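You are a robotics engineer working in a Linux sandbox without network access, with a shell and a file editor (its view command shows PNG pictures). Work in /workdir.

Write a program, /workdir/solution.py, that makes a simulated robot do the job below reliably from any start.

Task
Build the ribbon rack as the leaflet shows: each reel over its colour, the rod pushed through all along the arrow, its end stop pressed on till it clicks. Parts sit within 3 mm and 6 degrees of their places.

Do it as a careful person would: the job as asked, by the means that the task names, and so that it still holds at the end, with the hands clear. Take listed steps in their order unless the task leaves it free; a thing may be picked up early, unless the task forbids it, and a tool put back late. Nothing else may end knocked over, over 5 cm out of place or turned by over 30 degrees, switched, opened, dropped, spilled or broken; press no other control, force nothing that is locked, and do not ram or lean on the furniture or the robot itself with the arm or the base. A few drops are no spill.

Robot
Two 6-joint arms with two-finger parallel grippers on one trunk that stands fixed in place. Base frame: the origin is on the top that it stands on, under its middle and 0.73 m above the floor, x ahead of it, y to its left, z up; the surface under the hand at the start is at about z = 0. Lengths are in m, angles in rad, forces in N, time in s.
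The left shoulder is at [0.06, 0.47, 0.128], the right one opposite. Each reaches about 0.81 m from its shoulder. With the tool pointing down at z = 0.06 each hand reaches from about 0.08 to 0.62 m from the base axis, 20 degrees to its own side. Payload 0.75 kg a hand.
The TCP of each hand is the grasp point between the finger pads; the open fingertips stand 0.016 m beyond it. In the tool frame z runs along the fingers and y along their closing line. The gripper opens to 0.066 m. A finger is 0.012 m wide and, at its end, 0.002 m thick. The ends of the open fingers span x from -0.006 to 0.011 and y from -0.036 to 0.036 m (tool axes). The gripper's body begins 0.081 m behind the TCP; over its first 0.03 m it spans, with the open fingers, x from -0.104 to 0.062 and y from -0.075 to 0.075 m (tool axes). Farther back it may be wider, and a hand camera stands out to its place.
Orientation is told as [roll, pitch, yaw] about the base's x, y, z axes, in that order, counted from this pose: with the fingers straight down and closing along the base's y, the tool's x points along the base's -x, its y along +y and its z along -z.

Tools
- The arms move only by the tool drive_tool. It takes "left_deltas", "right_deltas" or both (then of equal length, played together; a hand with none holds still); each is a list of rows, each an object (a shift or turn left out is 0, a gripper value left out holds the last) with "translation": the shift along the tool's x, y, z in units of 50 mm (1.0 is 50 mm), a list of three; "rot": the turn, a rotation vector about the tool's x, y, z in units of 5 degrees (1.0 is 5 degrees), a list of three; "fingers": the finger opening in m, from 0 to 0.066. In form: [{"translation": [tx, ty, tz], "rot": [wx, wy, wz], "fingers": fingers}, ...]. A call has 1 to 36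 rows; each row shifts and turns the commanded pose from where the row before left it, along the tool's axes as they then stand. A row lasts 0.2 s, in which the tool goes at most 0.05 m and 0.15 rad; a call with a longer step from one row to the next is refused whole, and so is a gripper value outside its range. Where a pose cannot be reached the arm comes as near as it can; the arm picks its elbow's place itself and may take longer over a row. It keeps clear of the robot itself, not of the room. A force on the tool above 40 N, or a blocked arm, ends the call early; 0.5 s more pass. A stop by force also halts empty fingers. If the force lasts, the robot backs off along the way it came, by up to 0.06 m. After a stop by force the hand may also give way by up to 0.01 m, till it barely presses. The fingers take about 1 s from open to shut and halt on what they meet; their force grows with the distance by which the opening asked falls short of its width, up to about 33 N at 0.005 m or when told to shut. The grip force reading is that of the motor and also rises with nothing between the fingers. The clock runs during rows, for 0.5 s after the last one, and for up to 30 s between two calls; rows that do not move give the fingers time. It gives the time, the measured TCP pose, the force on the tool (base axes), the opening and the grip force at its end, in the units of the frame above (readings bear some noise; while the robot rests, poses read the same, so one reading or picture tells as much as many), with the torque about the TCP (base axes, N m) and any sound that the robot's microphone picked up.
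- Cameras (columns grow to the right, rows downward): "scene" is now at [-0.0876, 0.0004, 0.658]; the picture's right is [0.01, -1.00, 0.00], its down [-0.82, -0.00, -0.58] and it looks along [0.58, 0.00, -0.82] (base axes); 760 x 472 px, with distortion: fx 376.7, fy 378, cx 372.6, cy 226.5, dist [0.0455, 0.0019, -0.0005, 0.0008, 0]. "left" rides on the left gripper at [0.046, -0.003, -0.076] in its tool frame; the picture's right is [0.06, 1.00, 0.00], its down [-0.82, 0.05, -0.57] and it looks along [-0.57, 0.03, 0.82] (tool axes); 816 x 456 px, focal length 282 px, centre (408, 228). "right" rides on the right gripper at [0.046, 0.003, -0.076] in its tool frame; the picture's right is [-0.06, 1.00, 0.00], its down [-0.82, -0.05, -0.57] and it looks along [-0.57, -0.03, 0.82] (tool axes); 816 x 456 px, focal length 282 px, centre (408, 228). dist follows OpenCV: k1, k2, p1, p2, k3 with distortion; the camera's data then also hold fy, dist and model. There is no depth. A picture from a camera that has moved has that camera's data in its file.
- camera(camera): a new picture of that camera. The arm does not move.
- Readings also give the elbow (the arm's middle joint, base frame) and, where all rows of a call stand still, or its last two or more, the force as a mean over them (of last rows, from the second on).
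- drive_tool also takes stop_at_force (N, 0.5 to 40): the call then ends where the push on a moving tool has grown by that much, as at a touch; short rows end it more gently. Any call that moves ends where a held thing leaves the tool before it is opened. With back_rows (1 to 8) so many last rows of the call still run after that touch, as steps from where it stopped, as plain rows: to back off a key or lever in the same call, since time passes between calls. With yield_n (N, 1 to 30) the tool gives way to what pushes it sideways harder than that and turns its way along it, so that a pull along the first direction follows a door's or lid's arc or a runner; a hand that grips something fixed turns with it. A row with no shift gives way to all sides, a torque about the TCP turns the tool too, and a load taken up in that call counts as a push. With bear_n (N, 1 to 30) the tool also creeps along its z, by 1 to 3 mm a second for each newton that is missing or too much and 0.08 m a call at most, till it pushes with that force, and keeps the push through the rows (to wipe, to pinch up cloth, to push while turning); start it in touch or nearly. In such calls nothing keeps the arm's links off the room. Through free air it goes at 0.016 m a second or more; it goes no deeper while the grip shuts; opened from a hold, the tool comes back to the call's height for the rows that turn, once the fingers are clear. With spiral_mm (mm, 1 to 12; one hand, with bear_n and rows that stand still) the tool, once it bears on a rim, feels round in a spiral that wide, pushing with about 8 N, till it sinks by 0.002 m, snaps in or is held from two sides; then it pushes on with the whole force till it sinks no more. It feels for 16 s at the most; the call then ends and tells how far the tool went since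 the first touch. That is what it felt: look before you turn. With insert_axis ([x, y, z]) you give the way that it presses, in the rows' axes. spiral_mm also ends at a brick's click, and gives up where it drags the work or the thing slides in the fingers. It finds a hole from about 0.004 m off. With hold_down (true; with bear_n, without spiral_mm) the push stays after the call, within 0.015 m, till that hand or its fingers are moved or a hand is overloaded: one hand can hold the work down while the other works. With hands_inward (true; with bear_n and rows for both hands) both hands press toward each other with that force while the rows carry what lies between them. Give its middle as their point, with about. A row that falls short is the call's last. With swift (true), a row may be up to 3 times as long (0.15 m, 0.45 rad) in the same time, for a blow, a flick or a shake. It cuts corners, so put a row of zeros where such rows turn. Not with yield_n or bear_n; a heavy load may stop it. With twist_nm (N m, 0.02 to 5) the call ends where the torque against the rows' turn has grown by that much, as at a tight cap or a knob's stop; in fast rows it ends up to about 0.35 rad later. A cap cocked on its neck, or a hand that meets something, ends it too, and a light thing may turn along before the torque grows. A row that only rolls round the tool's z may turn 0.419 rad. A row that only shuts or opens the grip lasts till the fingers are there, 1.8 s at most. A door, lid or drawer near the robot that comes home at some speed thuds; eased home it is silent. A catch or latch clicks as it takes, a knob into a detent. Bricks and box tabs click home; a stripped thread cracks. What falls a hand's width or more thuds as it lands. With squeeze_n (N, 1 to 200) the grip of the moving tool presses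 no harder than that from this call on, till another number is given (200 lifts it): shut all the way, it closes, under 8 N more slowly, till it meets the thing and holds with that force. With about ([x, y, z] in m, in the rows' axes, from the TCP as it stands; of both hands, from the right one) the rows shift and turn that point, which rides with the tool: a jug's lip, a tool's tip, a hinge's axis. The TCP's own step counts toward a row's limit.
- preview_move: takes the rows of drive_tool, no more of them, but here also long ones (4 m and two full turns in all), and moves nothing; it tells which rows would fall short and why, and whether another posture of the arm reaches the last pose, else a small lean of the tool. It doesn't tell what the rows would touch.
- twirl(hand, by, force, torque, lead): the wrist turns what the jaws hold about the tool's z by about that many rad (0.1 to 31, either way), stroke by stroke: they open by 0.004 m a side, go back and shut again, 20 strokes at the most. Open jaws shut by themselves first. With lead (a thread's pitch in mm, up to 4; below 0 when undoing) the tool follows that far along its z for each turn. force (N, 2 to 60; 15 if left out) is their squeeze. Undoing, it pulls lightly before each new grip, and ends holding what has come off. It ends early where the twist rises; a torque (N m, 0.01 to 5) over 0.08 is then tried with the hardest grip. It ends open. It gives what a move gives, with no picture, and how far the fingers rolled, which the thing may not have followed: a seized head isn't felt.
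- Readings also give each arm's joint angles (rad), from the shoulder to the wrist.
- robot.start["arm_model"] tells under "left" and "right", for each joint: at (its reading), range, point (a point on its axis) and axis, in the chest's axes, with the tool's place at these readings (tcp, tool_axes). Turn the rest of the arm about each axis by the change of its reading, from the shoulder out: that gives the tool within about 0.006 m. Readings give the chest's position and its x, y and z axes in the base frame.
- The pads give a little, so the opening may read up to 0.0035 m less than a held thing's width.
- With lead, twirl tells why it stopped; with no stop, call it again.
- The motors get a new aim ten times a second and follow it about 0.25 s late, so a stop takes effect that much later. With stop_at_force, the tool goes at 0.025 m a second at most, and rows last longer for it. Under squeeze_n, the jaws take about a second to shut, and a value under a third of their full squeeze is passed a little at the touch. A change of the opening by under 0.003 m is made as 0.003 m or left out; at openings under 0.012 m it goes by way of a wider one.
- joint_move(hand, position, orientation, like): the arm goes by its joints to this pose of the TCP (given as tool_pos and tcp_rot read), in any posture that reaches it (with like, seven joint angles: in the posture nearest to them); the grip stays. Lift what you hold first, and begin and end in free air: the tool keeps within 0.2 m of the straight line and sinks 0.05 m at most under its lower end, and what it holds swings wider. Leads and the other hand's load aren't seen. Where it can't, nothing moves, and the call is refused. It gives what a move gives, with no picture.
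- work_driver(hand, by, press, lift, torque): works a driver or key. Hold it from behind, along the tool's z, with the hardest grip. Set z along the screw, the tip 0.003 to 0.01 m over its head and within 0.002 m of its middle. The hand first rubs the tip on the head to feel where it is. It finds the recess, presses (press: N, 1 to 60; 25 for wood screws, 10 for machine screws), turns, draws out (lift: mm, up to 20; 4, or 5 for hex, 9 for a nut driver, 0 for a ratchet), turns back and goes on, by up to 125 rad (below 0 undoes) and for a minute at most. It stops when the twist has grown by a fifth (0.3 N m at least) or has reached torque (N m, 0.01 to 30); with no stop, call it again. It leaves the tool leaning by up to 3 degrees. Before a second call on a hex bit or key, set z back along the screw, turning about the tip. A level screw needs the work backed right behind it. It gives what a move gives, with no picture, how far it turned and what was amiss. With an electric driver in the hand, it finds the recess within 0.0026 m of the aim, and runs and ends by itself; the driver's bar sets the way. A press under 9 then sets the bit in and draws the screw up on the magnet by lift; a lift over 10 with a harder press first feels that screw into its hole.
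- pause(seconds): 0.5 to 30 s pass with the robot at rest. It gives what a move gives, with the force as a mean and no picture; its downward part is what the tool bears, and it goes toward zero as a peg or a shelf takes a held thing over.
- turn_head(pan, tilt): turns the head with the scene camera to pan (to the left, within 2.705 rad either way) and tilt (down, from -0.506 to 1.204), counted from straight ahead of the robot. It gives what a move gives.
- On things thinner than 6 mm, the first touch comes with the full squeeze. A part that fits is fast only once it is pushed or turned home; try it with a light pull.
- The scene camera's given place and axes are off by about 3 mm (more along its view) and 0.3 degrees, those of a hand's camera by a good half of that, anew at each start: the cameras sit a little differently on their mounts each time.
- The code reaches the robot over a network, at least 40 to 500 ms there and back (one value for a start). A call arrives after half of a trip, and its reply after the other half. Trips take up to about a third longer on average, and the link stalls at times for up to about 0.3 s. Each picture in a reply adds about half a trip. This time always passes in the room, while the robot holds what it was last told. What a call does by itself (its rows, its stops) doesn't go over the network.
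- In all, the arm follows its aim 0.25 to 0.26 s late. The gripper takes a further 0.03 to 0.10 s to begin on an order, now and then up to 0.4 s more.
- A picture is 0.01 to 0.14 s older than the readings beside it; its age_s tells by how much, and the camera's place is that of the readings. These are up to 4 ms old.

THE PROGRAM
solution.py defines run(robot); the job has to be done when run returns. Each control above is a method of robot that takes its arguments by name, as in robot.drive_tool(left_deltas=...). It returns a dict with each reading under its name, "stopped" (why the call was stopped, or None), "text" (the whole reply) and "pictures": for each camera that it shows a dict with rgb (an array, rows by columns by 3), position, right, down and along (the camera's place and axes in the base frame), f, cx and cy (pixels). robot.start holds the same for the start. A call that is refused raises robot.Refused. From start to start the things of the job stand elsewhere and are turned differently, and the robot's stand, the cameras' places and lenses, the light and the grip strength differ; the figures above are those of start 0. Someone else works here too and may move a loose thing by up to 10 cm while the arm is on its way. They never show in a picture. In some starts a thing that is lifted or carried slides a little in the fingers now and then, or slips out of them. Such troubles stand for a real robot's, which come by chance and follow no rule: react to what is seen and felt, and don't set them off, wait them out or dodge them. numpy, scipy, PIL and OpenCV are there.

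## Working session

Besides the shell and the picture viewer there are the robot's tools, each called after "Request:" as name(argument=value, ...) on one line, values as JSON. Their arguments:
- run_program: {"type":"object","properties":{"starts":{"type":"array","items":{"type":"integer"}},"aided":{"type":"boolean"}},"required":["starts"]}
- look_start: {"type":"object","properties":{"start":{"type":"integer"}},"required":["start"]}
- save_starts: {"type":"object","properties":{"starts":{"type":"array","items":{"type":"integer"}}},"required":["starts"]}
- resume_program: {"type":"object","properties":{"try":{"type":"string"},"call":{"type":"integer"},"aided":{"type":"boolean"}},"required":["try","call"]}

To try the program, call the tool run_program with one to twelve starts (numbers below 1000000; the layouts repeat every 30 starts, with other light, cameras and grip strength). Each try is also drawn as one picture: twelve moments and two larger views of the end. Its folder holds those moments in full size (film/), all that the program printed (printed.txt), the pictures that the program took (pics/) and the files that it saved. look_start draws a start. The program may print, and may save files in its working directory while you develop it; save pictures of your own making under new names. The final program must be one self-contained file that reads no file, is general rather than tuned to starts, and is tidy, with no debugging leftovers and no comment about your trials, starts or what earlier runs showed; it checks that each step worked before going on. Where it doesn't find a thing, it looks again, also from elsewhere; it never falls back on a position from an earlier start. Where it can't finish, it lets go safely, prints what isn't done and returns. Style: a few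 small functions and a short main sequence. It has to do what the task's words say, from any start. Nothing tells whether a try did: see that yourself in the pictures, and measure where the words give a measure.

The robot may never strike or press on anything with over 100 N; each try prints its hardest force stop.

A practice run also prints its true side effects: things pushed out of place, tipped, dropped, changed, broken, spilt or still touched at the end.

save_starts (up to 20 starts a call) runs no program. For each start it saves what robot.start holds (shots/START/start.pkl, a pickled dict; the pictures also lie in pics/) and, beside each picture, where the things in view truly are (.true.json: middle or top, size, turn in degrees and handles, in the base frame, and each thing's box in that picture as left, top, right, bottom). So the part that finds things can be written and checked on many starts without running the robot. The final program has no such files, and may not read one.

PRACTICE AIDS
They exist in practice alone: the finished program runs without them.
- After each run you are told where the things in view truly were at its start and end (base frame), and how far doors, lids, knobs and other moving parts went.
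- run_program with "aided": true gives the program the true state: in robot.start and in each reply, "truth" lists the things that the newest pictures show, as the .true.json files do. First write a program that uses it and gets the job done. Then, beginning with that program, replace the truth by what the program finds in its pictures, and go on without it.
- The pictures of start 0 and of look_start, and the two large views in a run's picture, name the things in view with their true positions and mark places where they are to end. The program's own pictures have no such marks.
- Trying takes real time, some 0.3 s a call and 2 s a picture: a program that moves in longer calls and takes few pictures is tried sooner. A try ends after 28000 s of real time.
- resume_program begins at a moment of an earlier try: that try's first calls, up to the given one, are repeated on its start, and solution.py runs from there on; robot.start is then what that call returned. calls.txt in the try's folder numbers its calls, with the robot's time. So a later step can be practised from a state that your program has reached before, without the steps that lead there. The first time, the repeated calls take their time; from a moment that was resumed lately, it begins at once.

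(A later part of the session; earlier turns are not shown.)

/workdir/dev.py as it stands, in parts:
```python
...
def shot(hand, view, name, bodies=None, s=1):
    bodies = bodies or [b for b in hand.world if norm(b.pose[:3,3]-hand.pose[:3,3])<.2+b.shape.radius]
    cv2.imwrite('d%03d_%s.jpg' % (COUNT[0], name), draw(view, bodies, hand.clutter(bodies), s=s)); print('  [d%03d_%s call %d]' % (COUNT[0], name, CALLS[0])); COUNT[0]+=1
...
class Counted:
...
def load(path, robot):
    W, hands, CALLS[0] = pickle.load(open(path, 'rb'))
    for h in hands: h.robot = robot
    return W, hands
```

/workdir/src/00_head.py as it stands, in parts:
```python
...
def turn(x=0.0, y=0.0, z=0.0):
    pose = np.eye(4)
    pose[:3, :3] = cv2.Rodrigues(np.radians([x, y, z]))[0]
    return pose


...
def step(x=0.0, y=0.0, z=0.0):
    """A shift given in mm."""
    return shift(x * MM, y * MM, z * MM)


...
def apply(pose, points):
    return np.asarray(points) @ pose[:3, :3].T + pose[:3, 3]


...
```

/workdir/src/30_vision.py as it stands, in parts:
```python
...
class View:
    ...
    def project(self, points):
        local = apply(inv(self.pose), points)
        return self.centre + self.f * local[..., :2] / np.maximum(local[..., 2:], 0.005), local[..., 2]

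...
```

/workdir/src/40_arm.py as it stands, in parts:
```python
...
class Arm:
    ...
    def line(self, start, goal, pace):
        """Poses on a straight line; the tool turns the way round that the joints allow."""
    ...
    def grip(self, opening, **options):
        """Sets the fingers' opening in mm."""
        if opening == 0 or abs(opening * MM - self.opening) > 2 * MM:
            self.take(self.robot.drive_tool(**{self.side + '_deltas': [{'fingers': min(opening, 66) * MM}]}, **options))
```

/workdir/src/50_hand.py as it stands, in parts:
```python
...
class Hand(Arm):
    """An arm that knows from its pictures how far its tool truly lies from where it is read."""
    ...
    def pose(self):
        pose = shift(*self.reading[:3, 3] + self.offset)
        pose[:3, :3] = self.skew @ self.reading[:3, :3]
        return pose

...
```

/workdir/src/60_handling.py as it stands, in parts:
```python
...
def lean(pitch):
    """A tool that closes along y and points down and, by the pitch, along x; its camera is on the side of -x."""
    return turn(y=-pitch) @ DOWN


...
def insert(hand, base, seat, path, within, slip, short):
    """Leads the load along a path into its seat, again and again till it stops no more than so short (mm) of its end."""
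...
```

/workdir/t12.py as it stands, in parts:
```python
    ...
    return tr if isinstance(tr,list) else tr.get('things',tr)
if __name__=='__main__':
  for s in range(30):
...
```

Request:
run_program(starts=[19], aided=true)

```text
start 19: the program ran to its end; ended at 746 s after 455 calls; force stops 0; side effects: none; picture: runs/026_start19/film.png
truly, at the start (base frame, m): rack base middle [0.394, -0.017, 0.021], turned -97.0 degrees; divider middle [0.131, 0.359, 0.037], turned -63.0 degrees; divider middle [0.151, 0.32, 0.037], turned -63.0 degrees; divider middle [0.171, 0.281, 0.037], turned -63.0 degrees; divider middle [0.191, 0.242, 0.037], turned -63.0 degrees; divider middle [0.211, 0.203, 0.037], turned -63.0 degrees; divider middle [0.232, 0.164, 0.037], turned -63.0 degrees; red ribbon reel middle [0.382, 0.307, 0.034], turned -9.0 degrees; yellow ribbon reel middle [0.409, 0.47, 0.034], turned -9.0 degrees; green ribbon reel middle [0.373, 0.253, 0.034], turned -9.0 degrees; blue ribbon reel middle [0.391, 0.361, 0.034], turned -9.0 degrees; purple ribbon reel middle [0.4, 0.416, 0.034], turned -9.0 degrees; reel rod middle [0.177, -0.313, 0.025], turned 16.0 degrees; guide bar middle [0.38, -0.305, 0.005], turned -62.0 degrees; brass inch scale middle [0.247, -0.038, 0.019], turned -69.0 degrees; black end stop middle [0.225, -0.298, 0.016], turned -164.0 degrees
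truly, at the end (base frame, m): rack base middle [0.394, -0.017, 0.021], turned -97.0 degrees; divider middle [0.425, 0.08, 0.041], turned 83.0 degrees; divider middle [0.419, 0.04, 0.041], turned 83.0 degrees; divider middle [0.415, 0.001, 0.041], turned -98.0 degrees; divider middle [0.409, -0.039, 0.041], turned -98.0 degrees; divider middle [0.404, -0.078, 0.041], turned -97.0 degrees; divider middle [0.399, -0.118, 0.041], turned -97.0 degrees; red ribbon reel middle [0.422, 0.06, 0.051], turned 172.0 degrees; yellow ribbon reel middle [0.417, 0.022, 0.051], turned 173.0 degrees; green ribbon reel middle [0.412, -0.017, 0.051], turned 173.0 degrees; blue ribbon reel middle [0.407, -0.058, 0.051], turned 173.0 degrees; purple ribbon reel middle [0.402, -0.098, 0.051], turned 173.0 degrees; reel rod middle [0.177, -0.313, 0.025], turned 16.0 degrees; guide bar middle [0.38, -0.305, 0.005], turned -62.0 degrees; brass inch scale middle [0.247, -0.038, 0.019], turned -69.0 degrees; black end stop middle [0.225, -0.298, 0.016], turned -164.0 degrees
14.70 1.30 24 [1.0, 12.0, 110.0, -3.0, 47.0, 11.0] [-59.0, 46.0, 57.0, 23.0, 62.0, -60.0]
  sight left reel tray 0.71 659 [-3.7 15.3 3.0 -4.9 0.1 -2.6]
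  sight left reel tray 0.72 562 [-1.3 -1.0 0.1 0.4 0.1 0.6]
  measure left yellow 0.71 147 [-0.1 -0.8 0.3 0.2 0.3 -0.1]
   settle 0 [-0.8 1.3 0.1 -0.1 -0.2 0.2]
  at part [-0.8 -0.6 0.5 0.1 0.2 -0.0]
  hold 23.40 [0.0 0.7 0.4 -0.1 0.0 -0.0]
  sight left base 0.57 642 [1.1 -9.4 -2.8 3.8 -1.1 -0.6]
  measure left yellow 0.42 124 [0.3 0.3 0.1 -0.0 -0.2 0.1]
  sight left base 0.55 695 [-0.0 -0.8 -0.6 0.1 0.4 0.2]
  measure left yellow 0.35 116 [-0.1 0.1 -0.0 -0.0 -0.2 0.1]
  [d045_above call 415]
   settle 0 [-1.5 -2.7 -4.2 -0.4 0.0 -0.1]
   settle 1 [-1.3 -2.6 -4.8 -0.2 0.7 -0.2]
   settle 2 [-1.5 -1.4 -2.3 -0.2 0.2 0.3]
   settle 3 [-0.5 -0.6 -0.6 -0.1 -0.1 -0.0]
  sight left base 0.61 1031 [0.6 -1.5 0.5 -0.0 0.4 0.2]
  measure left yellow 0.63 131 [-0.1 -0.2 0.1 -0.0 -0.4 0.1]
  [d046_in call 421]
 INSERT yellow 0 [-1.5 0.7 4.4 0.5 -0.3 0.3] [ 0.6 -0.6  3.1]
  sight left base 0.54 708 [-0.9 1.6 -0.6 -0.0 -0.2 -0.2]
  measure left yellow 0.66 98 [-0.1 -0.1 0.2 0.0 -0.0 0.2]
 SEATED yellow True [-0.1 -0.1 0.2 0.0 -0.0 0.2]
  [d047_seated call 425]
PLAN red [('left', 16, -80)]
 WAY left 16.00 0.00 24 [-30.0, 10.0, 114.0, 10.0, 40.0, -28.0] [-53.0, 43.0, 60.0, 14.0, 65.0, -51.0]
  sight left reel tray 0.72 356 [-2.8 4.4 1.4 -1.9 0.4 -0.2]
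  sight left reel tray 0.63 502 [0.2 -0.8 0.1 0.2 0.2 0.2]
  measure left red 0.64 147 [0.0 0.1 0.1 0.1 0.1 -0.1]
   settle 0 [-1.7 1.4 1.1 -0.1 -0.2 0.2]
  at part [-0.9 -2.0 0.2 -0.2 0.1 -0.1]
  hold 23.00 [0.0 1.8 0.0 0.1 -0.0 -0.0]
  sight left base 0.62 897 [2.0 -1.0 1.4 1.1 -1.2 -0.9]
  measure left red 0.41 125 [0.2 -0.4 0.2 -0.0 -0.1 0.0]
  sight left base 0.52 990 [0.3 -1.1 -0.1 0.2 -0.0 0.3]
  measure left red 0.51 125 [-0.0 -0.4 -0.0 -0.0 -0.2 0.1]
  [d048_above call 443]
   settle 0 [-1.2 -2.9 -2.5 -0.2 -0.0 -0.2]
   settle 1 [-1.0 -3.7 -3.3 -0.3 0.3 0.2]
   settle 2 [-1.1 -1.6 -3.9 -0.2 0.3 -0.1]
   settle 3 [-0.8 -1.9 -3.0 -0.3 0.6 -0.0]
  sight left base 0.48 838 [0.4 -0.1 -0.5 0.0 0.0 0.2]
  measure left red 0.59 106 [-0.0 0.1 0.3 -0.0 -0.3 0.1]
  [d049_in call 449]
 INSERT red 0 [0.8 0.3 1.8 -0.4 -0.2 0.1] [-0.7  0.9  1.8]
  sight left base 0.51 884 [-0.2 0.5 -0.2 -0.1 0.0 -0.3]
  measure left red 0.60 120 [1.7 -0.2 0.8 -0.0 0.6 0.2]
 SEATED red True [1.7 -0.2 0.8 -0.0 0.6 0.2]
  [d050_seated call 453]
SAVED reels after call 455 time 745.6
real 553.27903175354
```

```bash
cd /workdir; grep  "PLAN\|WAY\|INSERT\|SEATED\|refused\|at part\|hold\|SAVED" runs/026_start19/printed.txt | cut -c1-150; grep -c settle runs/026_start19/printed.txt; cd runs/026_start19; python ../../mont.py d021*.jpg d022*.jpg d023*.jpg d024*.jpg d045*.jpg d046*.jpg d047*.jpg d050*.jpg -c 2 -o ../../v/a.png
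```

```text
PLAN divider0 [('left', 14, 20), ('right', 16, 100)]
 WAY left 14.00 2.00 12 [-81.0, 29.0, 103.0, 41.0, 69.0, -131.0] [-66.0, 57.0, 51.0, 42.0, 56.0, -78.0]
  at part [-0.2 -0.5 0.4 0.1 -0.0 -0.4]
  hold 10.80 [-0.0 -0.4 0.9 -0.2 0.0 0.0]
 INSERT divider0 0 [0.0 1.3 4.8 0.7 0.3 0.7] [  5.4 -15.6  -2.9]
 SEATED divider0 True [0.2 -0.1 0.2 0.4 0.1 -0.2]
 WAY right 16.00 0.00 12 [57.0, 50.0, 57.0, -20.0, 65.0, 72.0] [53.0, 37.0, 80.0, -21.0, 54.0, 71.0]
  at part [0.6 1.1 1.2 0.0 -0.4 0.0]
  hold 10.80 [-0.0 -0.6 -0.1 0.1 -0.0 0.0]
 INSERT divider0 0 [-0.4 0.4 3.9 -0.5 0.0 0.1] [-5.6 -7.4  1.9]
 SEATED divider0 True [-0.2 -0.0 -0.6 -0.1 0.6 0.2]
PLAN divider1 [('left', 14, 20), ('right', 16, 60)]
 WAY left 14.00 2.00 12 [-83.0, 23.0, 113.0, 41.0, 67.0, -135.0] [-66.0, 57.0, 51.0, 42.0, 56.0, -78.0]
  at part [0.1 1.7 -0.8 0.2 0.2 -0.0]
  hold 10.80 [-0.0 -2.0 1.3 -0.1 0.0 0.0]
 INSERT divider1 0 [1.6 2.7 12.6 1.2 -0.5 0.7] [  4.5 -12.9   1.4]
 INSERT divider1 1 [0.1 1.7 11.1 1.1 0.9 0.4] [-1.2 -7.8  2.6]
 INSERT divider1 2 [1.4 3.1 12.8 1.1 0.2 0.8] [  1.8 -11.2   3.1]
 INSERT divider1 3 [-0.1 1.6 4.0 0.9 0.0 0.9] [  5.7 -16.3  -3.6]
 SEATED divider1 True [0.0 -0.0 0.3 0.3 0.1 0.2]
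 WAY right 16.00 0.00 12 [57.0, 50.0, 57.0, -20.0, 65.0, 72.0] [55.0, 43.0, 70.0, -21.0, 59.0, 72.0]
  at part [-1.1 1.4 0.1 -0.0 0.1 0.1]
  hold 10.80 [-0.0 -1.9 0.6 -0.1 0.0 0.0]
 INSERT divider1 0 [-0.2 -0.6 1.3 -0.3 -0.3 0.1] [-10.2 -13.2   2. ]
 SEATED divider1 True [-0.1 -0.1 0.1 0.4 0.1 -0.2]
PLAN divider2 [('left', 14, 20)]
 WAY left 14.00 2.00 12 [-87.0, 17.0, 122.0, 40.0, 66.0, -139.0] [-66.0, 57.0, 51.0, 42.0, 56.0, -78.0]
  at part [0.0 0.0 -0.1 0.3 0.0 0.0]
  hold 10.80 [-0.0 -0.1 0.2 -0.3 0.0 0.0]
 INSERT divider2 0 [-0.2 2.0 4.5 0.8 0.1 0.3] [  7.2 -17.2  -4.1]
 SEATED divider2 True [0.0 -0.0 0.2 0.2 0.2 -0.1]
PLAN divider3 [('left', 15, -20)]
 WAY left 15.00 1.00 12 [-85.0, 6.0, 131.0, 32.0, 60.0, -132.0] [-61.0, 52.0, 57.0, 29.0, 56.0, -67.0]
  at part [-0.3 0.8 1.3 -0.1 0.1 0.1]
  hold 10.80 [-0.0 -0.9 -0.8 -0.1 0.0 -0.0]
 INSERT divider3 0 [0.3 0.7 5.1 0.2 0.5 0.1] [  6.  -12.8  -2.5]
 SEATED divider3 True [0.5 0.0 0.3 -0.2 -0.2 -0.2]
PLAN divider4 [('left', 7, -60)]
 WAY left 7 9 46 [-60.0, 8.0, 126.0, 1.0, 71.0, 2.0] [-43.0, 48.0, 63.0, -24.0, 56.0, -115.0]
  at part [0.3 0.1 0.1 0.4 0.0 -0.5]
  hold 44.60 [-0.0 0.0 0.7 0.0 -0.2 0.0]
 INSERT divider4 0 [-0.4 0.1 3.1 -0.2 -0.1 -0.0] [-8.3  7.4 -0.2]
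 SEATED divider4 True [-0.3 0.0 -0.3 -0.1 -0.4 -0.2]
PLAN divider5 [('left', 7, -100)]
 WAY left 6.78 9 46 [-59.0, 0.0, 134.0, 1.0, 70.0, 2.0] [-39.0, 43.0, 71.0, -26.0, 55.0, -109.0]
  at part [0.2 -0.8 0.2 0.1 0.2 -0.6]
  hold 44.60 [0.1 0.0 0.3 0.0 -0.4 0.0]
 INSERT divider5 0 [-0.1 -0.1 3.9 -0.2 -0.0 0.1] [-7.5  6.8 -0.5]
 SEATED divider5 True [-0.2 -0.0 -0.0 0.2 -0.2 -0.3]
SAVED dividers after call 249 time 403.9
PLAN purple [('left', 13, 0), ('right', 14, 80)]
 WAY left 12.60 3.40 24 [-9.0, 12.0, 111.0, 0.0, 45.0, -0.0] [-66.0, 49.0, 58.0, 43.0, 56.0, -79.0]
  at part [-0.9 -1.6 -0.8 -0.1 -0.2 0.1]
  hold 23.00 [0.0 1.1 1.3 0.1 -0.0 0.0]
 INSERT purple 0 [-0.3 2.2 4.3 0.3 -0.1 0.3] [-1.1 -0.9  3.7]
 SEATED purple True [0.1 -0.0 0.4 0.0 0.0 0.0]
 WAY right 14.40 1.60 24 [63.0, 49.0, 55.0, -35.0, 67.0, 81.0] [60.0, 35.0, 80.0, -38.0, 57.0, 85.0]
  at part [0.8 -0.7 -0.2 -0.2 -0.3 -0.2]
  hold 23.40 [0.0 0.8 0.7 0.2 -0.0 -0.0]
 INSERT purple 0 [-0.2 0.2 2.9 -0.4 0.1 0.2] [1.4 0.3 2.9]
 SEATED purple True [-0.3 -0.0 -0.2 -0.0 -0.2 -0.1]
PLAN blue [('left', 13, 0), ('right', 14, 40)]
 WAY left 12.60 3.40 24 [-19.0, 13.0, 110.0, 3.0, 46.0, -12.0] [-66.0, 49.0, 58.0, 43.0, 56.0, -79.0]
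  at part [0.3 -0.1 -1.3 0.1 0.2 -0.3]
  hold 23.00 [-0.0 -0.5 1.7 -0.2 0.0 -0.0]
 INSERT blue 0 [-1.4 2.0 4.0 0.5 0.1 0.6] [ 0.6 -2.1  4.4]
 SEATED blue True [-1.0 -0.0 -0.1 -0.0 -0.5 -0.0]
 WAY right 14.40 1.60 24 [63.0, 49.0, 55.0, -35.0, 67.0, 81.0] [61.0, 41.0, 69.0, -36.0, 62.0, 84.0]
  at part [0.8 -0.0 -0.5 -0.0 -0.3 -0.1]
  hold 23.40 [-0.0 -0.3 0.5 -0.1 0.0 -0.0]
 INSERT blue 0 [-1.2 0.4 5.0 -0.1 0.2 0.4] [0.4 0.8 3.9]
 SEATED blue True [-0.5 -0.0 -0.1 -0.0 -0.1 -0.0]
PLAN green [('left', 13, 0)]
 WAY left 13.10 2.90 24 [-42.0, 12.0, 115.0, 27.0, 34.0, -53.0] [-66.0, 49.0, 58.0, 43.0, 56.0, -79.0]
  at part [1.1 -0.4 0.7 -0.1 0.1 -0.1]
  hold 23.00 [0.0 0.4 0.5 0.1 -0.0 0.0]
 INSERT green 0 [-1.2 1.8 4.9 0.6 0.4 -0.2] [-1.6 -0.4  2.9]
 SEATED green True [-0.7 -0.0 0.2 -0.0 -0.3 0.2]
PLAN yellow [('left', 15, -40)]
 WAY left 14.70 1.30 24 [1.0, 12.0, 110.0, -3.0, 47.0, 11.0] [-59.0, 46.0, 57.0, 23.0, 62.0, -60.0]
  at part [-0.8 -0.6 0.5 0.1 0.2 -0.0]
  hold 23.40 [0.0 0.7 0.4 -0.1 0.0 -0.0]
 INSERT yellow 0 [-1.5 0.7 4.4 0.5 -0.3 0.3] [ 0.6 -0.6  3.1]
 SEATED yellow True [-0.1 -0.1 0.2 0.0 -0.0 0.2]
PLAN red [('left', 16, -80)]
 WAY left 16.00 0.00 24 [-30.0, 10.0, 114.0, 10.0, 40.0, -28.0] [-53.0, 43.0, 60.0, 14.0, 65.0, -51.0]
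  at part [-0.9 -2.0 0.2 -0.2 0.1 -0.1]
  hold 23.00 [0.0 1.8 0.0 0.1 -0.0 -0.0]
 INSERT red 0 [0.8 0.3 1.8 -0.4 -0.2 0.1] [-0.7  0.9  1.8]
 SEATED red True [1.7 -0.2 0.8 -0.0 0.6 0.2]
SAVED reels after call 455 time 745.6
80
```

View /workdir/v/a.png

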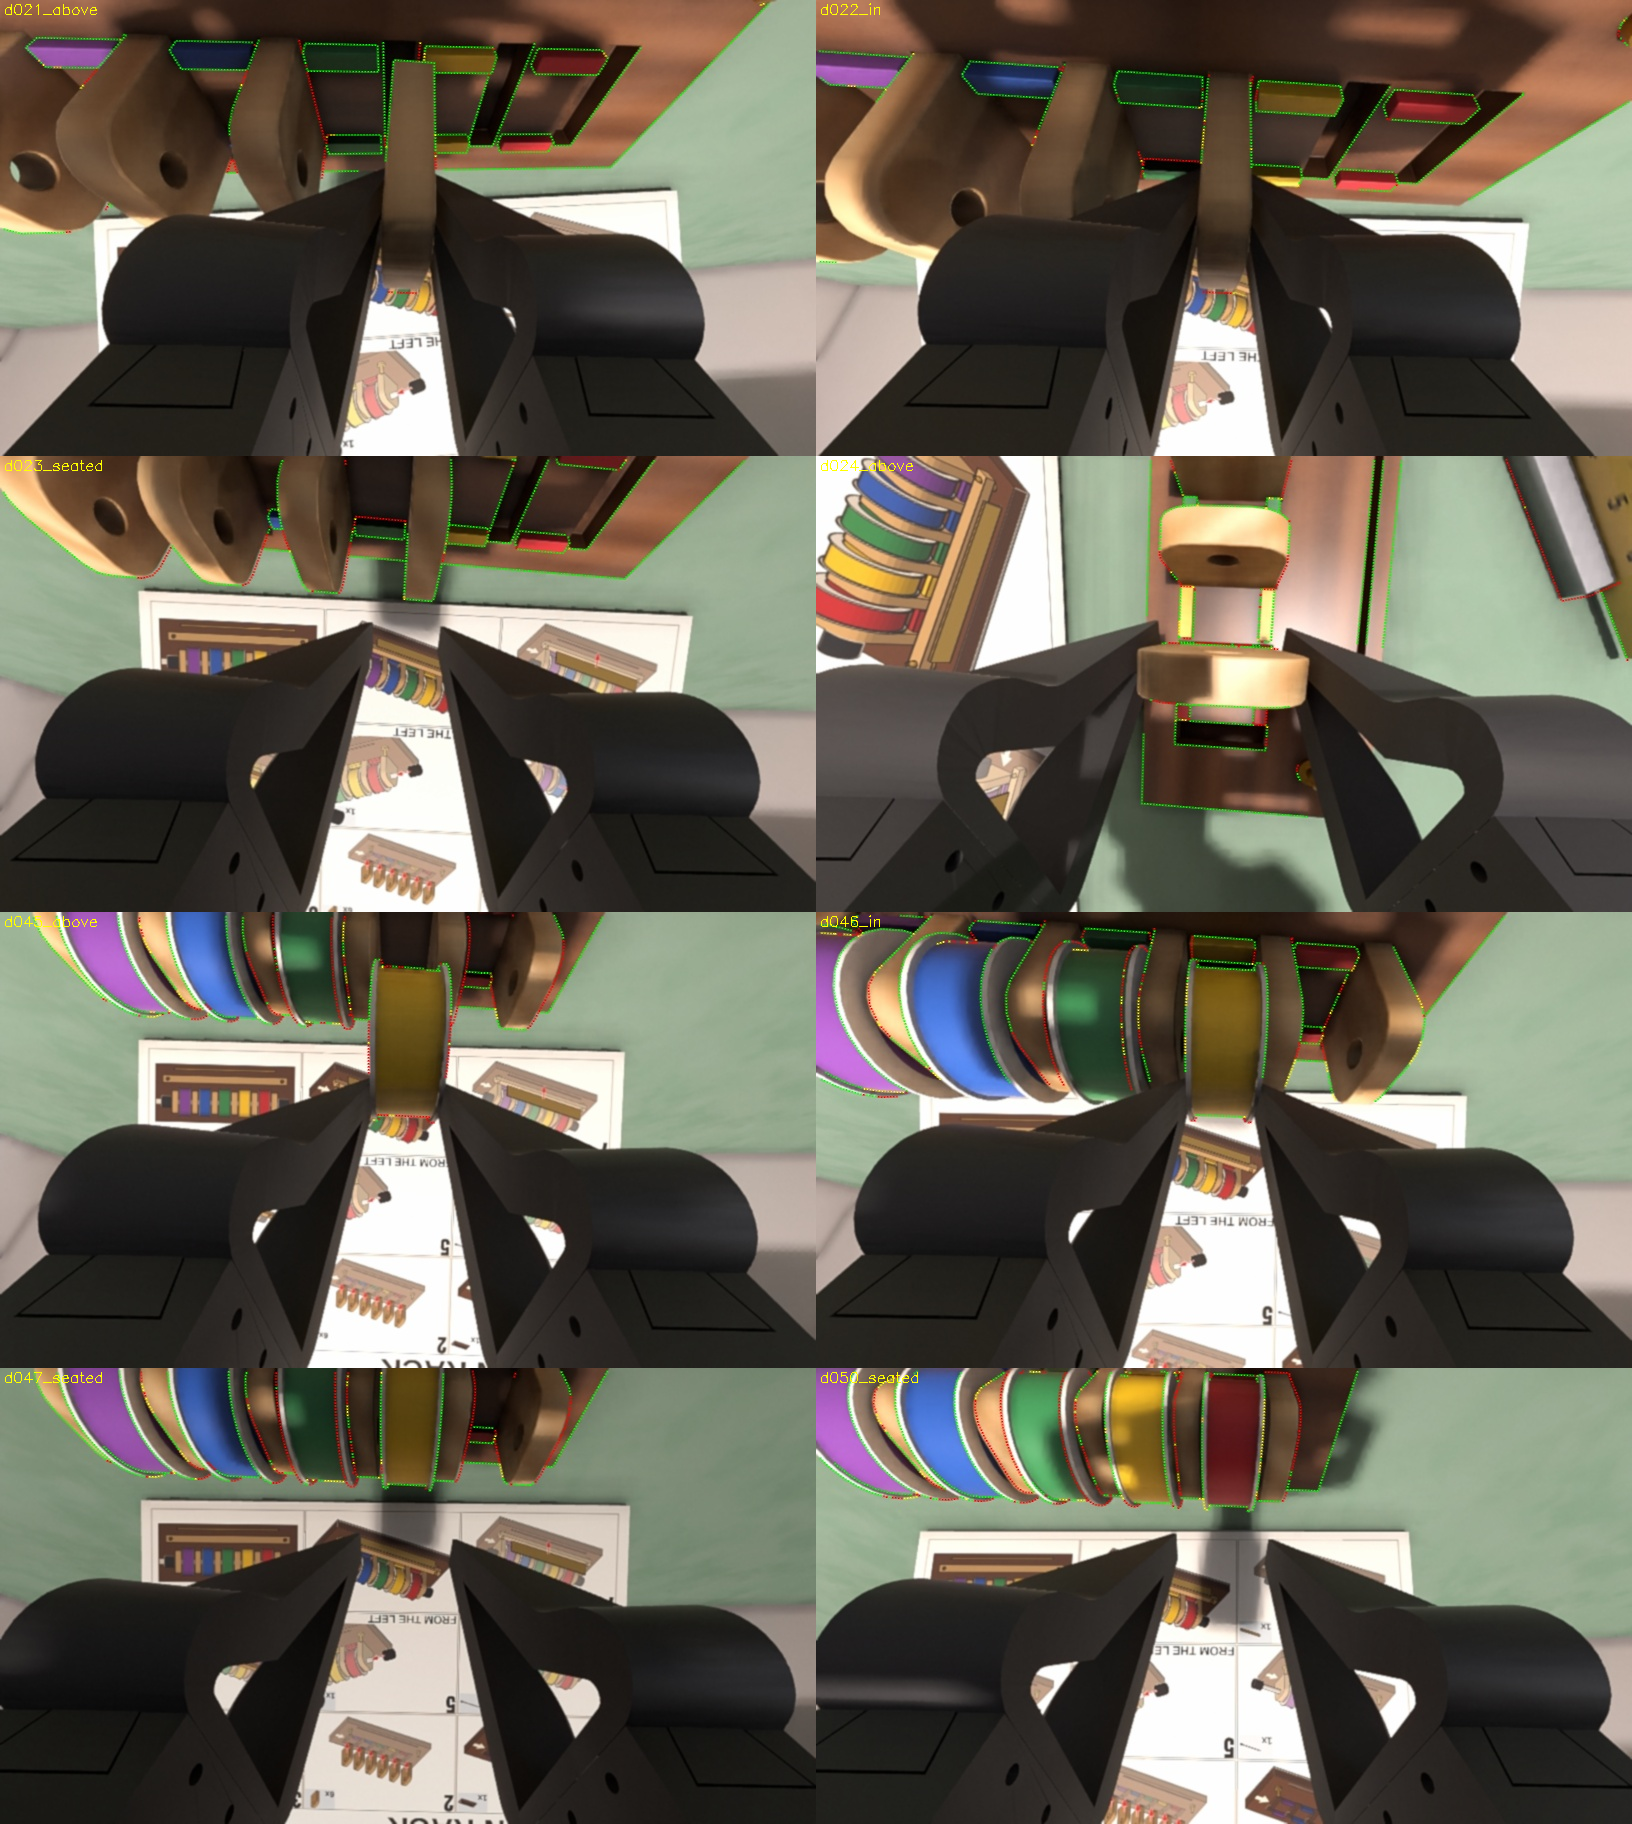

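```bash
cd /workdir; python - <<'E'
s=open('dev.py').read()
s+='''
SIGHTS=[]
_sight=Hand.sight
def sight(self, support, *a, **k):
    v=_sight(self, support, *a, **k)
    SIGHTS.append((self.side, support.name, self.reading, self.pose, self.load and self.load.name)); pickle.dump(SIGHTS, open('sights.pkl','wb'))
    return v
Hand.sight=sight
def keep(hand, view, name):
    r=hand.robot; hand.robot=None
    pickle.dump((hand, view), open(name+'.view','wb')); hand.robot=r
def reshape(W):
    for k, b in W.items():
        b.shape = DIVIDER if k[:-1] == 'divider' else REELS[k] if k in REELS else globals()[k.upper().replace(' ', '_')]
'''
s=s.replace("    for h in hands: h.robot = robot\n    return W, hands","    for h in hands: h.robot = robot\n    reshape(W)\n    return W, hands")
open('dev.py','w').write(s)
E
cat > solution.py <<'E'
import sys; sys.path.insert(0,'/workdir')
from dev import *
def run(robot):
    robot = Counted(robot); t0 = time.time()
    W, hands = load('/workdir/runs/026_start19/reels.state', robot); base = W['base']; L, R = hands
    R.grip(66)
    for name, (x, y, z, yaw, pitch) in dict(a=(150, 18, 75, 180, 40), b=(140, 18, 50, 180, 60), c=(135, -28, 55, 180, 45), d=(115, -50, 55, 130, 50)).items():
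        R.fly(base.pose @ step(x, y, z) @ turn(z=yaw) @ lean(pitch))
        v = R.sight(base, FIRST_LOOK); v = R.sight(base); shot(R, v, name); keep(R, v, name)
    R.fly(W['stop'].pose @ step(-20, 0, 40) @ lean(30)); v = R.sight(W['rod tray'], FIRST_LOOK); shot(R, v, 'stop'); keep(R, v, 'stop')
    R.fly(W['rod'].pose @ step(-30, 0, 60) @ lean(20)); v = R.sight(W['rod tray'], FIRST_LOOK); shot(R, v, 'rod'); keep(R, v, 'rod')
    R.fly(W['bar'].pose @ step(100, 0, 50) @ turn(z=180) @ lean(25)); v = R.sight(W['bar'], FIRST_LOOK); shot(R, v, 'bar'); keep(R, v, 'bar')
E
```

```text
(no output)
```

Request:
resume_program(try="026_start19", call=455, aided=true)

```text
start 19: the program ran to its end; ended at 798 s after 21 calls; force stops 0; side effects: none; picture: runs/027_start19/film.png
truly, at the start (base frame, m): rack base middle [0.394, -0.017, 0.021], turned -97.0 degrees; divider middle [0.131, 0.359, 0.037], turned -63.0 degrees; divider middle [0.151, 0.32, 0.037], turned -63.0 degrees; divider middle [0.171, 0.281, 0.037], turned -63.0 degrees; divider middle [0.191, 0.242, 0.037], turned -63.0 degrees; divider middle [0.211, 0.203, 0.037], turned -63.0 degrees; divider middle [0.232, 0.164, 0.037], turned -63.0 degrees; red ribbon reel middle [0.382, 0.307, 0.034], turned -9.0 degrees; yellow ribbon reel middle [0.409, 0.47, 0.034], turned -9.0 degrees; green ribbon reel middle [0.373, 0.253, 0.034], turned -9.0 degrees; blue ribbon reel middle [0.391, 0.361, 0.034], turned -9.0 degrees; purple ribbon reel middle [0.4, 0.416, 0.034], turned -9.0 degrees; reel rod middle [0.177, -0.313, 0.025], turned 16.0 degrees; guide bar middle [0.38, -0.305, 0.005], turned -62.0 degrees; brass inch scale middle [0.247, -0.038, 0.019], turned -69.0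 degrees; black end stop middle [0.225, -0.298, 0.016], turned -164.0 degrees
truly, at the end (base frame, m): rack base middle [0.394, -0.017, 0.021], turned -97.0 degrees; divider middle [0.425, 0.08, 0.041], turned 83.0 degrees; divider middle [0.419, 0.04, 0.041], turned 83.0 degrees; divider middle [0.415, 0.001, 0.041], turned -98.0 degrees; divider middle [0.409, -0.039, 0.041], turned -98.0 degrees; divider middle [0.404, -0.078, 0.041], turned -97.0 degrees; divider middle [0.399, -0.118, 0.041], turned -97.0 degrees; red ribbon reel middle [0.422, 0.06, 0.051], turned 172.0 degrees; yellow ribbon reel middle [0.417, 0.022, 0.051], turned 173.0 degrees; green ribbon reel middle [0.412, -0.017, 0.051], turned 173.0 degrees; blue ribbon reel middle [0.407, -0.058, 0.051], turned 173.0 degrees; purple ribbon reel middle [0.402, -0.098, 0.051], turned 173.0 degrees; reel rod middle [0.177, -0.313, 0.025], turned 16.0 degrees; guide bar middle [0.38, -0.305, 0.005], turned -62.0 degrees; brass inch scale middle [0.247, -0.038, 0.019], turned -69.0 degrees; black end stop middle [0.225, -0.298, 0.016], turned -164.0 degrees
  sight right base 0.48 405 [-8.4 -0.8 -3.1 0.4 -2.3 -1.0]
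  sight right base 0.48 407 [-0.0 -0.1 -0.1 -0.0 0.0 -0.0]
  [d000_a call 459]
  sight right base 0.39 501 [-0.9 -6.7 -0.4 -0.0 -1.2 -0.6]
  sight right base 0.37 497 [-0.1 -0.1 -0.1 -0.1 -0.1 0.0]
  [d001_b call 462]
  sight right base 0.48 544 [-0.1 4.1 0.6 0.3 1.1 0.7]
  sight right base 0.48 540 [-0.0 0.0 -0.1 -0.0 0.0 -0.0]
  [d002_c call 465]
  sight right base 0.47 843 [3.4 -7.6 1.4 1.8 -0.2 -0.8]
  sight right base 0.47 832 [0.1 -0.1 0.1 0.1 -0.1 0.0]
  [d003_d call 469]
  sight right rod tray 0.61 354 [-13.9 2.7 5.9 -1.7 -2.0 -0.7]
  [d004_stop call 472]
  sight right rod tray 0.62 421 [-0.7 2.5 -0.8 -0.8 0.5 0.3]
  [d005_rod call 474]
  sight right bar 0.79 207 [3.7 -0.4 -0.6 1.1 -0.5 -0.2]
  [d006_bar call 476]
```

```bash
cd /workdir/runs/027_start19; python ../../mont.py d00*.jpg -c 2 -o ../../v/a.png
```

```text
(no output)
```

View /workdir/v/a.png

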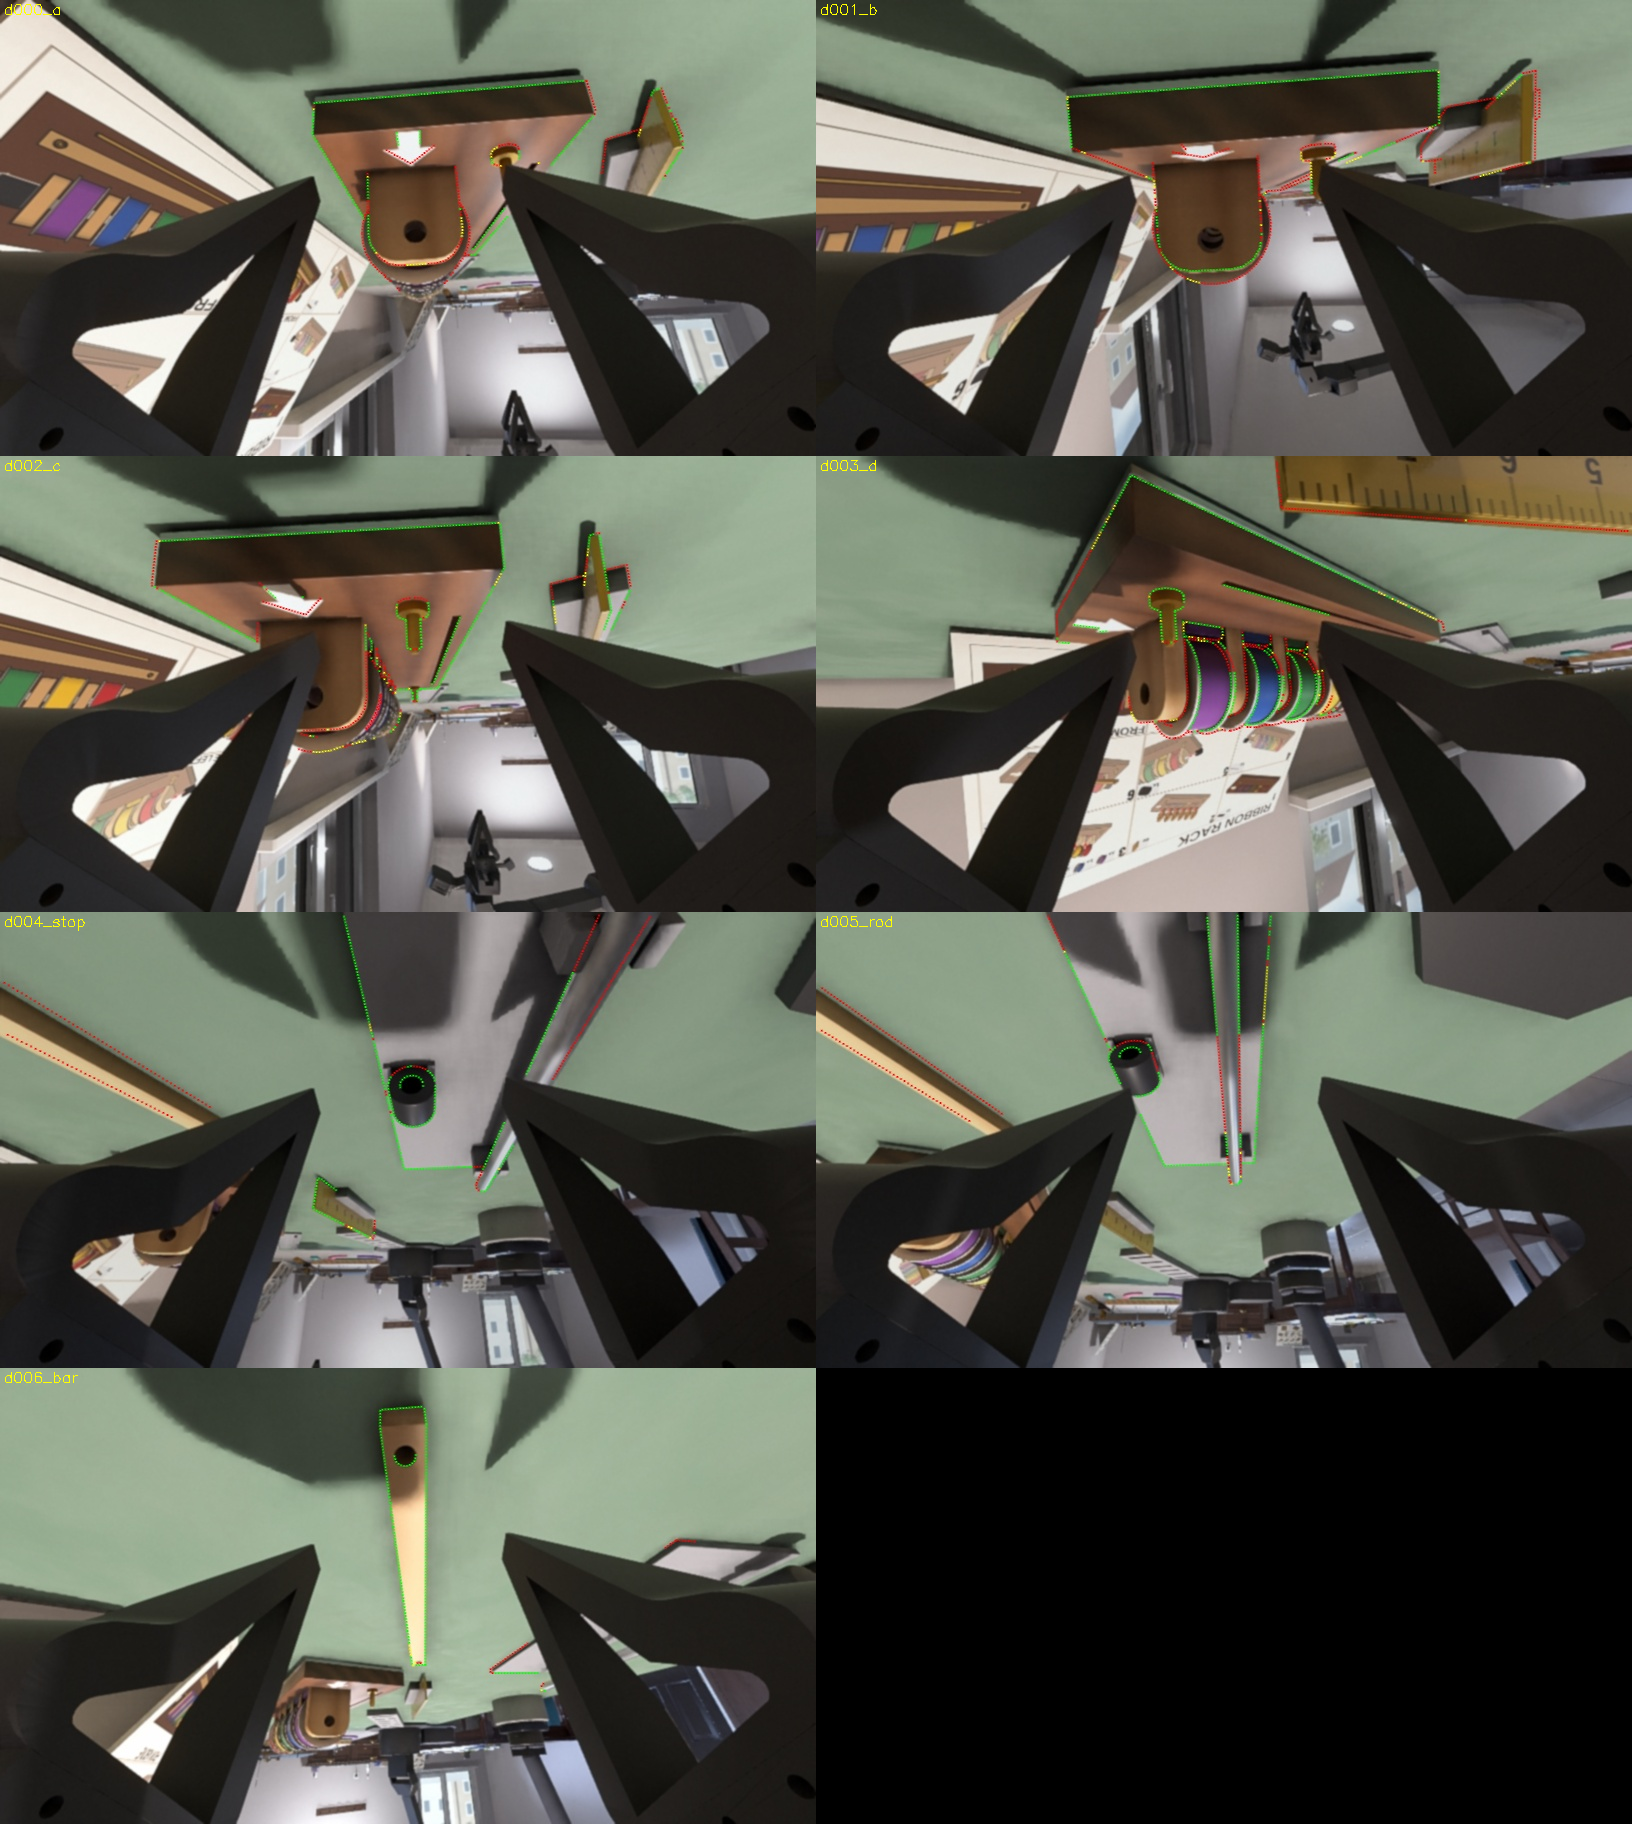

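```bash
cd /workdir; cat > t18.py <<'E'
from dev import *
def ortho(view, frame, x, y, s=12):
    gx, gy = np.meshgrid(np.arange(x[0]*s, x[1]*s)/s, np.arange(y[1]*s, y[0]*s, -1)/s)
    p = view.project(apply(frame, np.stack([gx, gy, 0*gx], -1)*MM))[0]
    a = cv2.remap(view.raw if hasattr(view,'raw') else view.rgb, np.float32(p), None, cv2.INTER_CUBIC)
    a = np.uint8(np.clip(255*(np.maximum(a,0)/np.percentile(a,99))**.7,0,255))[..., ::-1].copy()
    for k in range(int(np.ceil(y[0]/5))*5, y[1], 5):
        r=int((y[1]-k)*s); cv2.line(a,(0,r),(14,r),(255,255,0)); cv2.line(a,(a.shape[1]//2-3,r),(a.shape[1]//2+3,r),(255,255,0)); cv2.putText(a,str(k),(16,r+4),0,.4,(255,255,0))
    for k in range(int(np.ceil(x[0]/5))*5, x[1], 5):
        c=int((k-x[0])*s); cv2.line(a,(c,0),(c,14),(255,255,0)); cv2.putText(a,str(k),(c-6,26),0,.4,(255,255,0))
    return a
if __name__=='__main__':
    out=[]
    for n in 'ab':
        h,v=pickle.load(open(f'runs/027_start19/{n}.view','rb')); base=h.world[0]
        out.append(ortho(v, base.pose@step(106,ROW,DECK)@turn(z=90)@turn(x=90), (-30,30),(-3,62),9))
    for n,yaw in (('c',90),('d',50)):
        h,v=pickle.load(open(f'runs/027_start19/{n}.view','rb')); base=h.world[0]
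        out.append(ortho(v, base.pose@step(115,-28,DECK)@turn(z=yaw)@turn(x=90), (-9,9),(-5,27),18)[:585])
    H=max(o.shape[0] for o in out)
    cv2.imwrite('v/a.png',np.hstack([np.pad(o,((0,H-o.shape[0]),(0,4),(0,0))) for o in out]))
E
python t18.py
```

```text
(no output)
```

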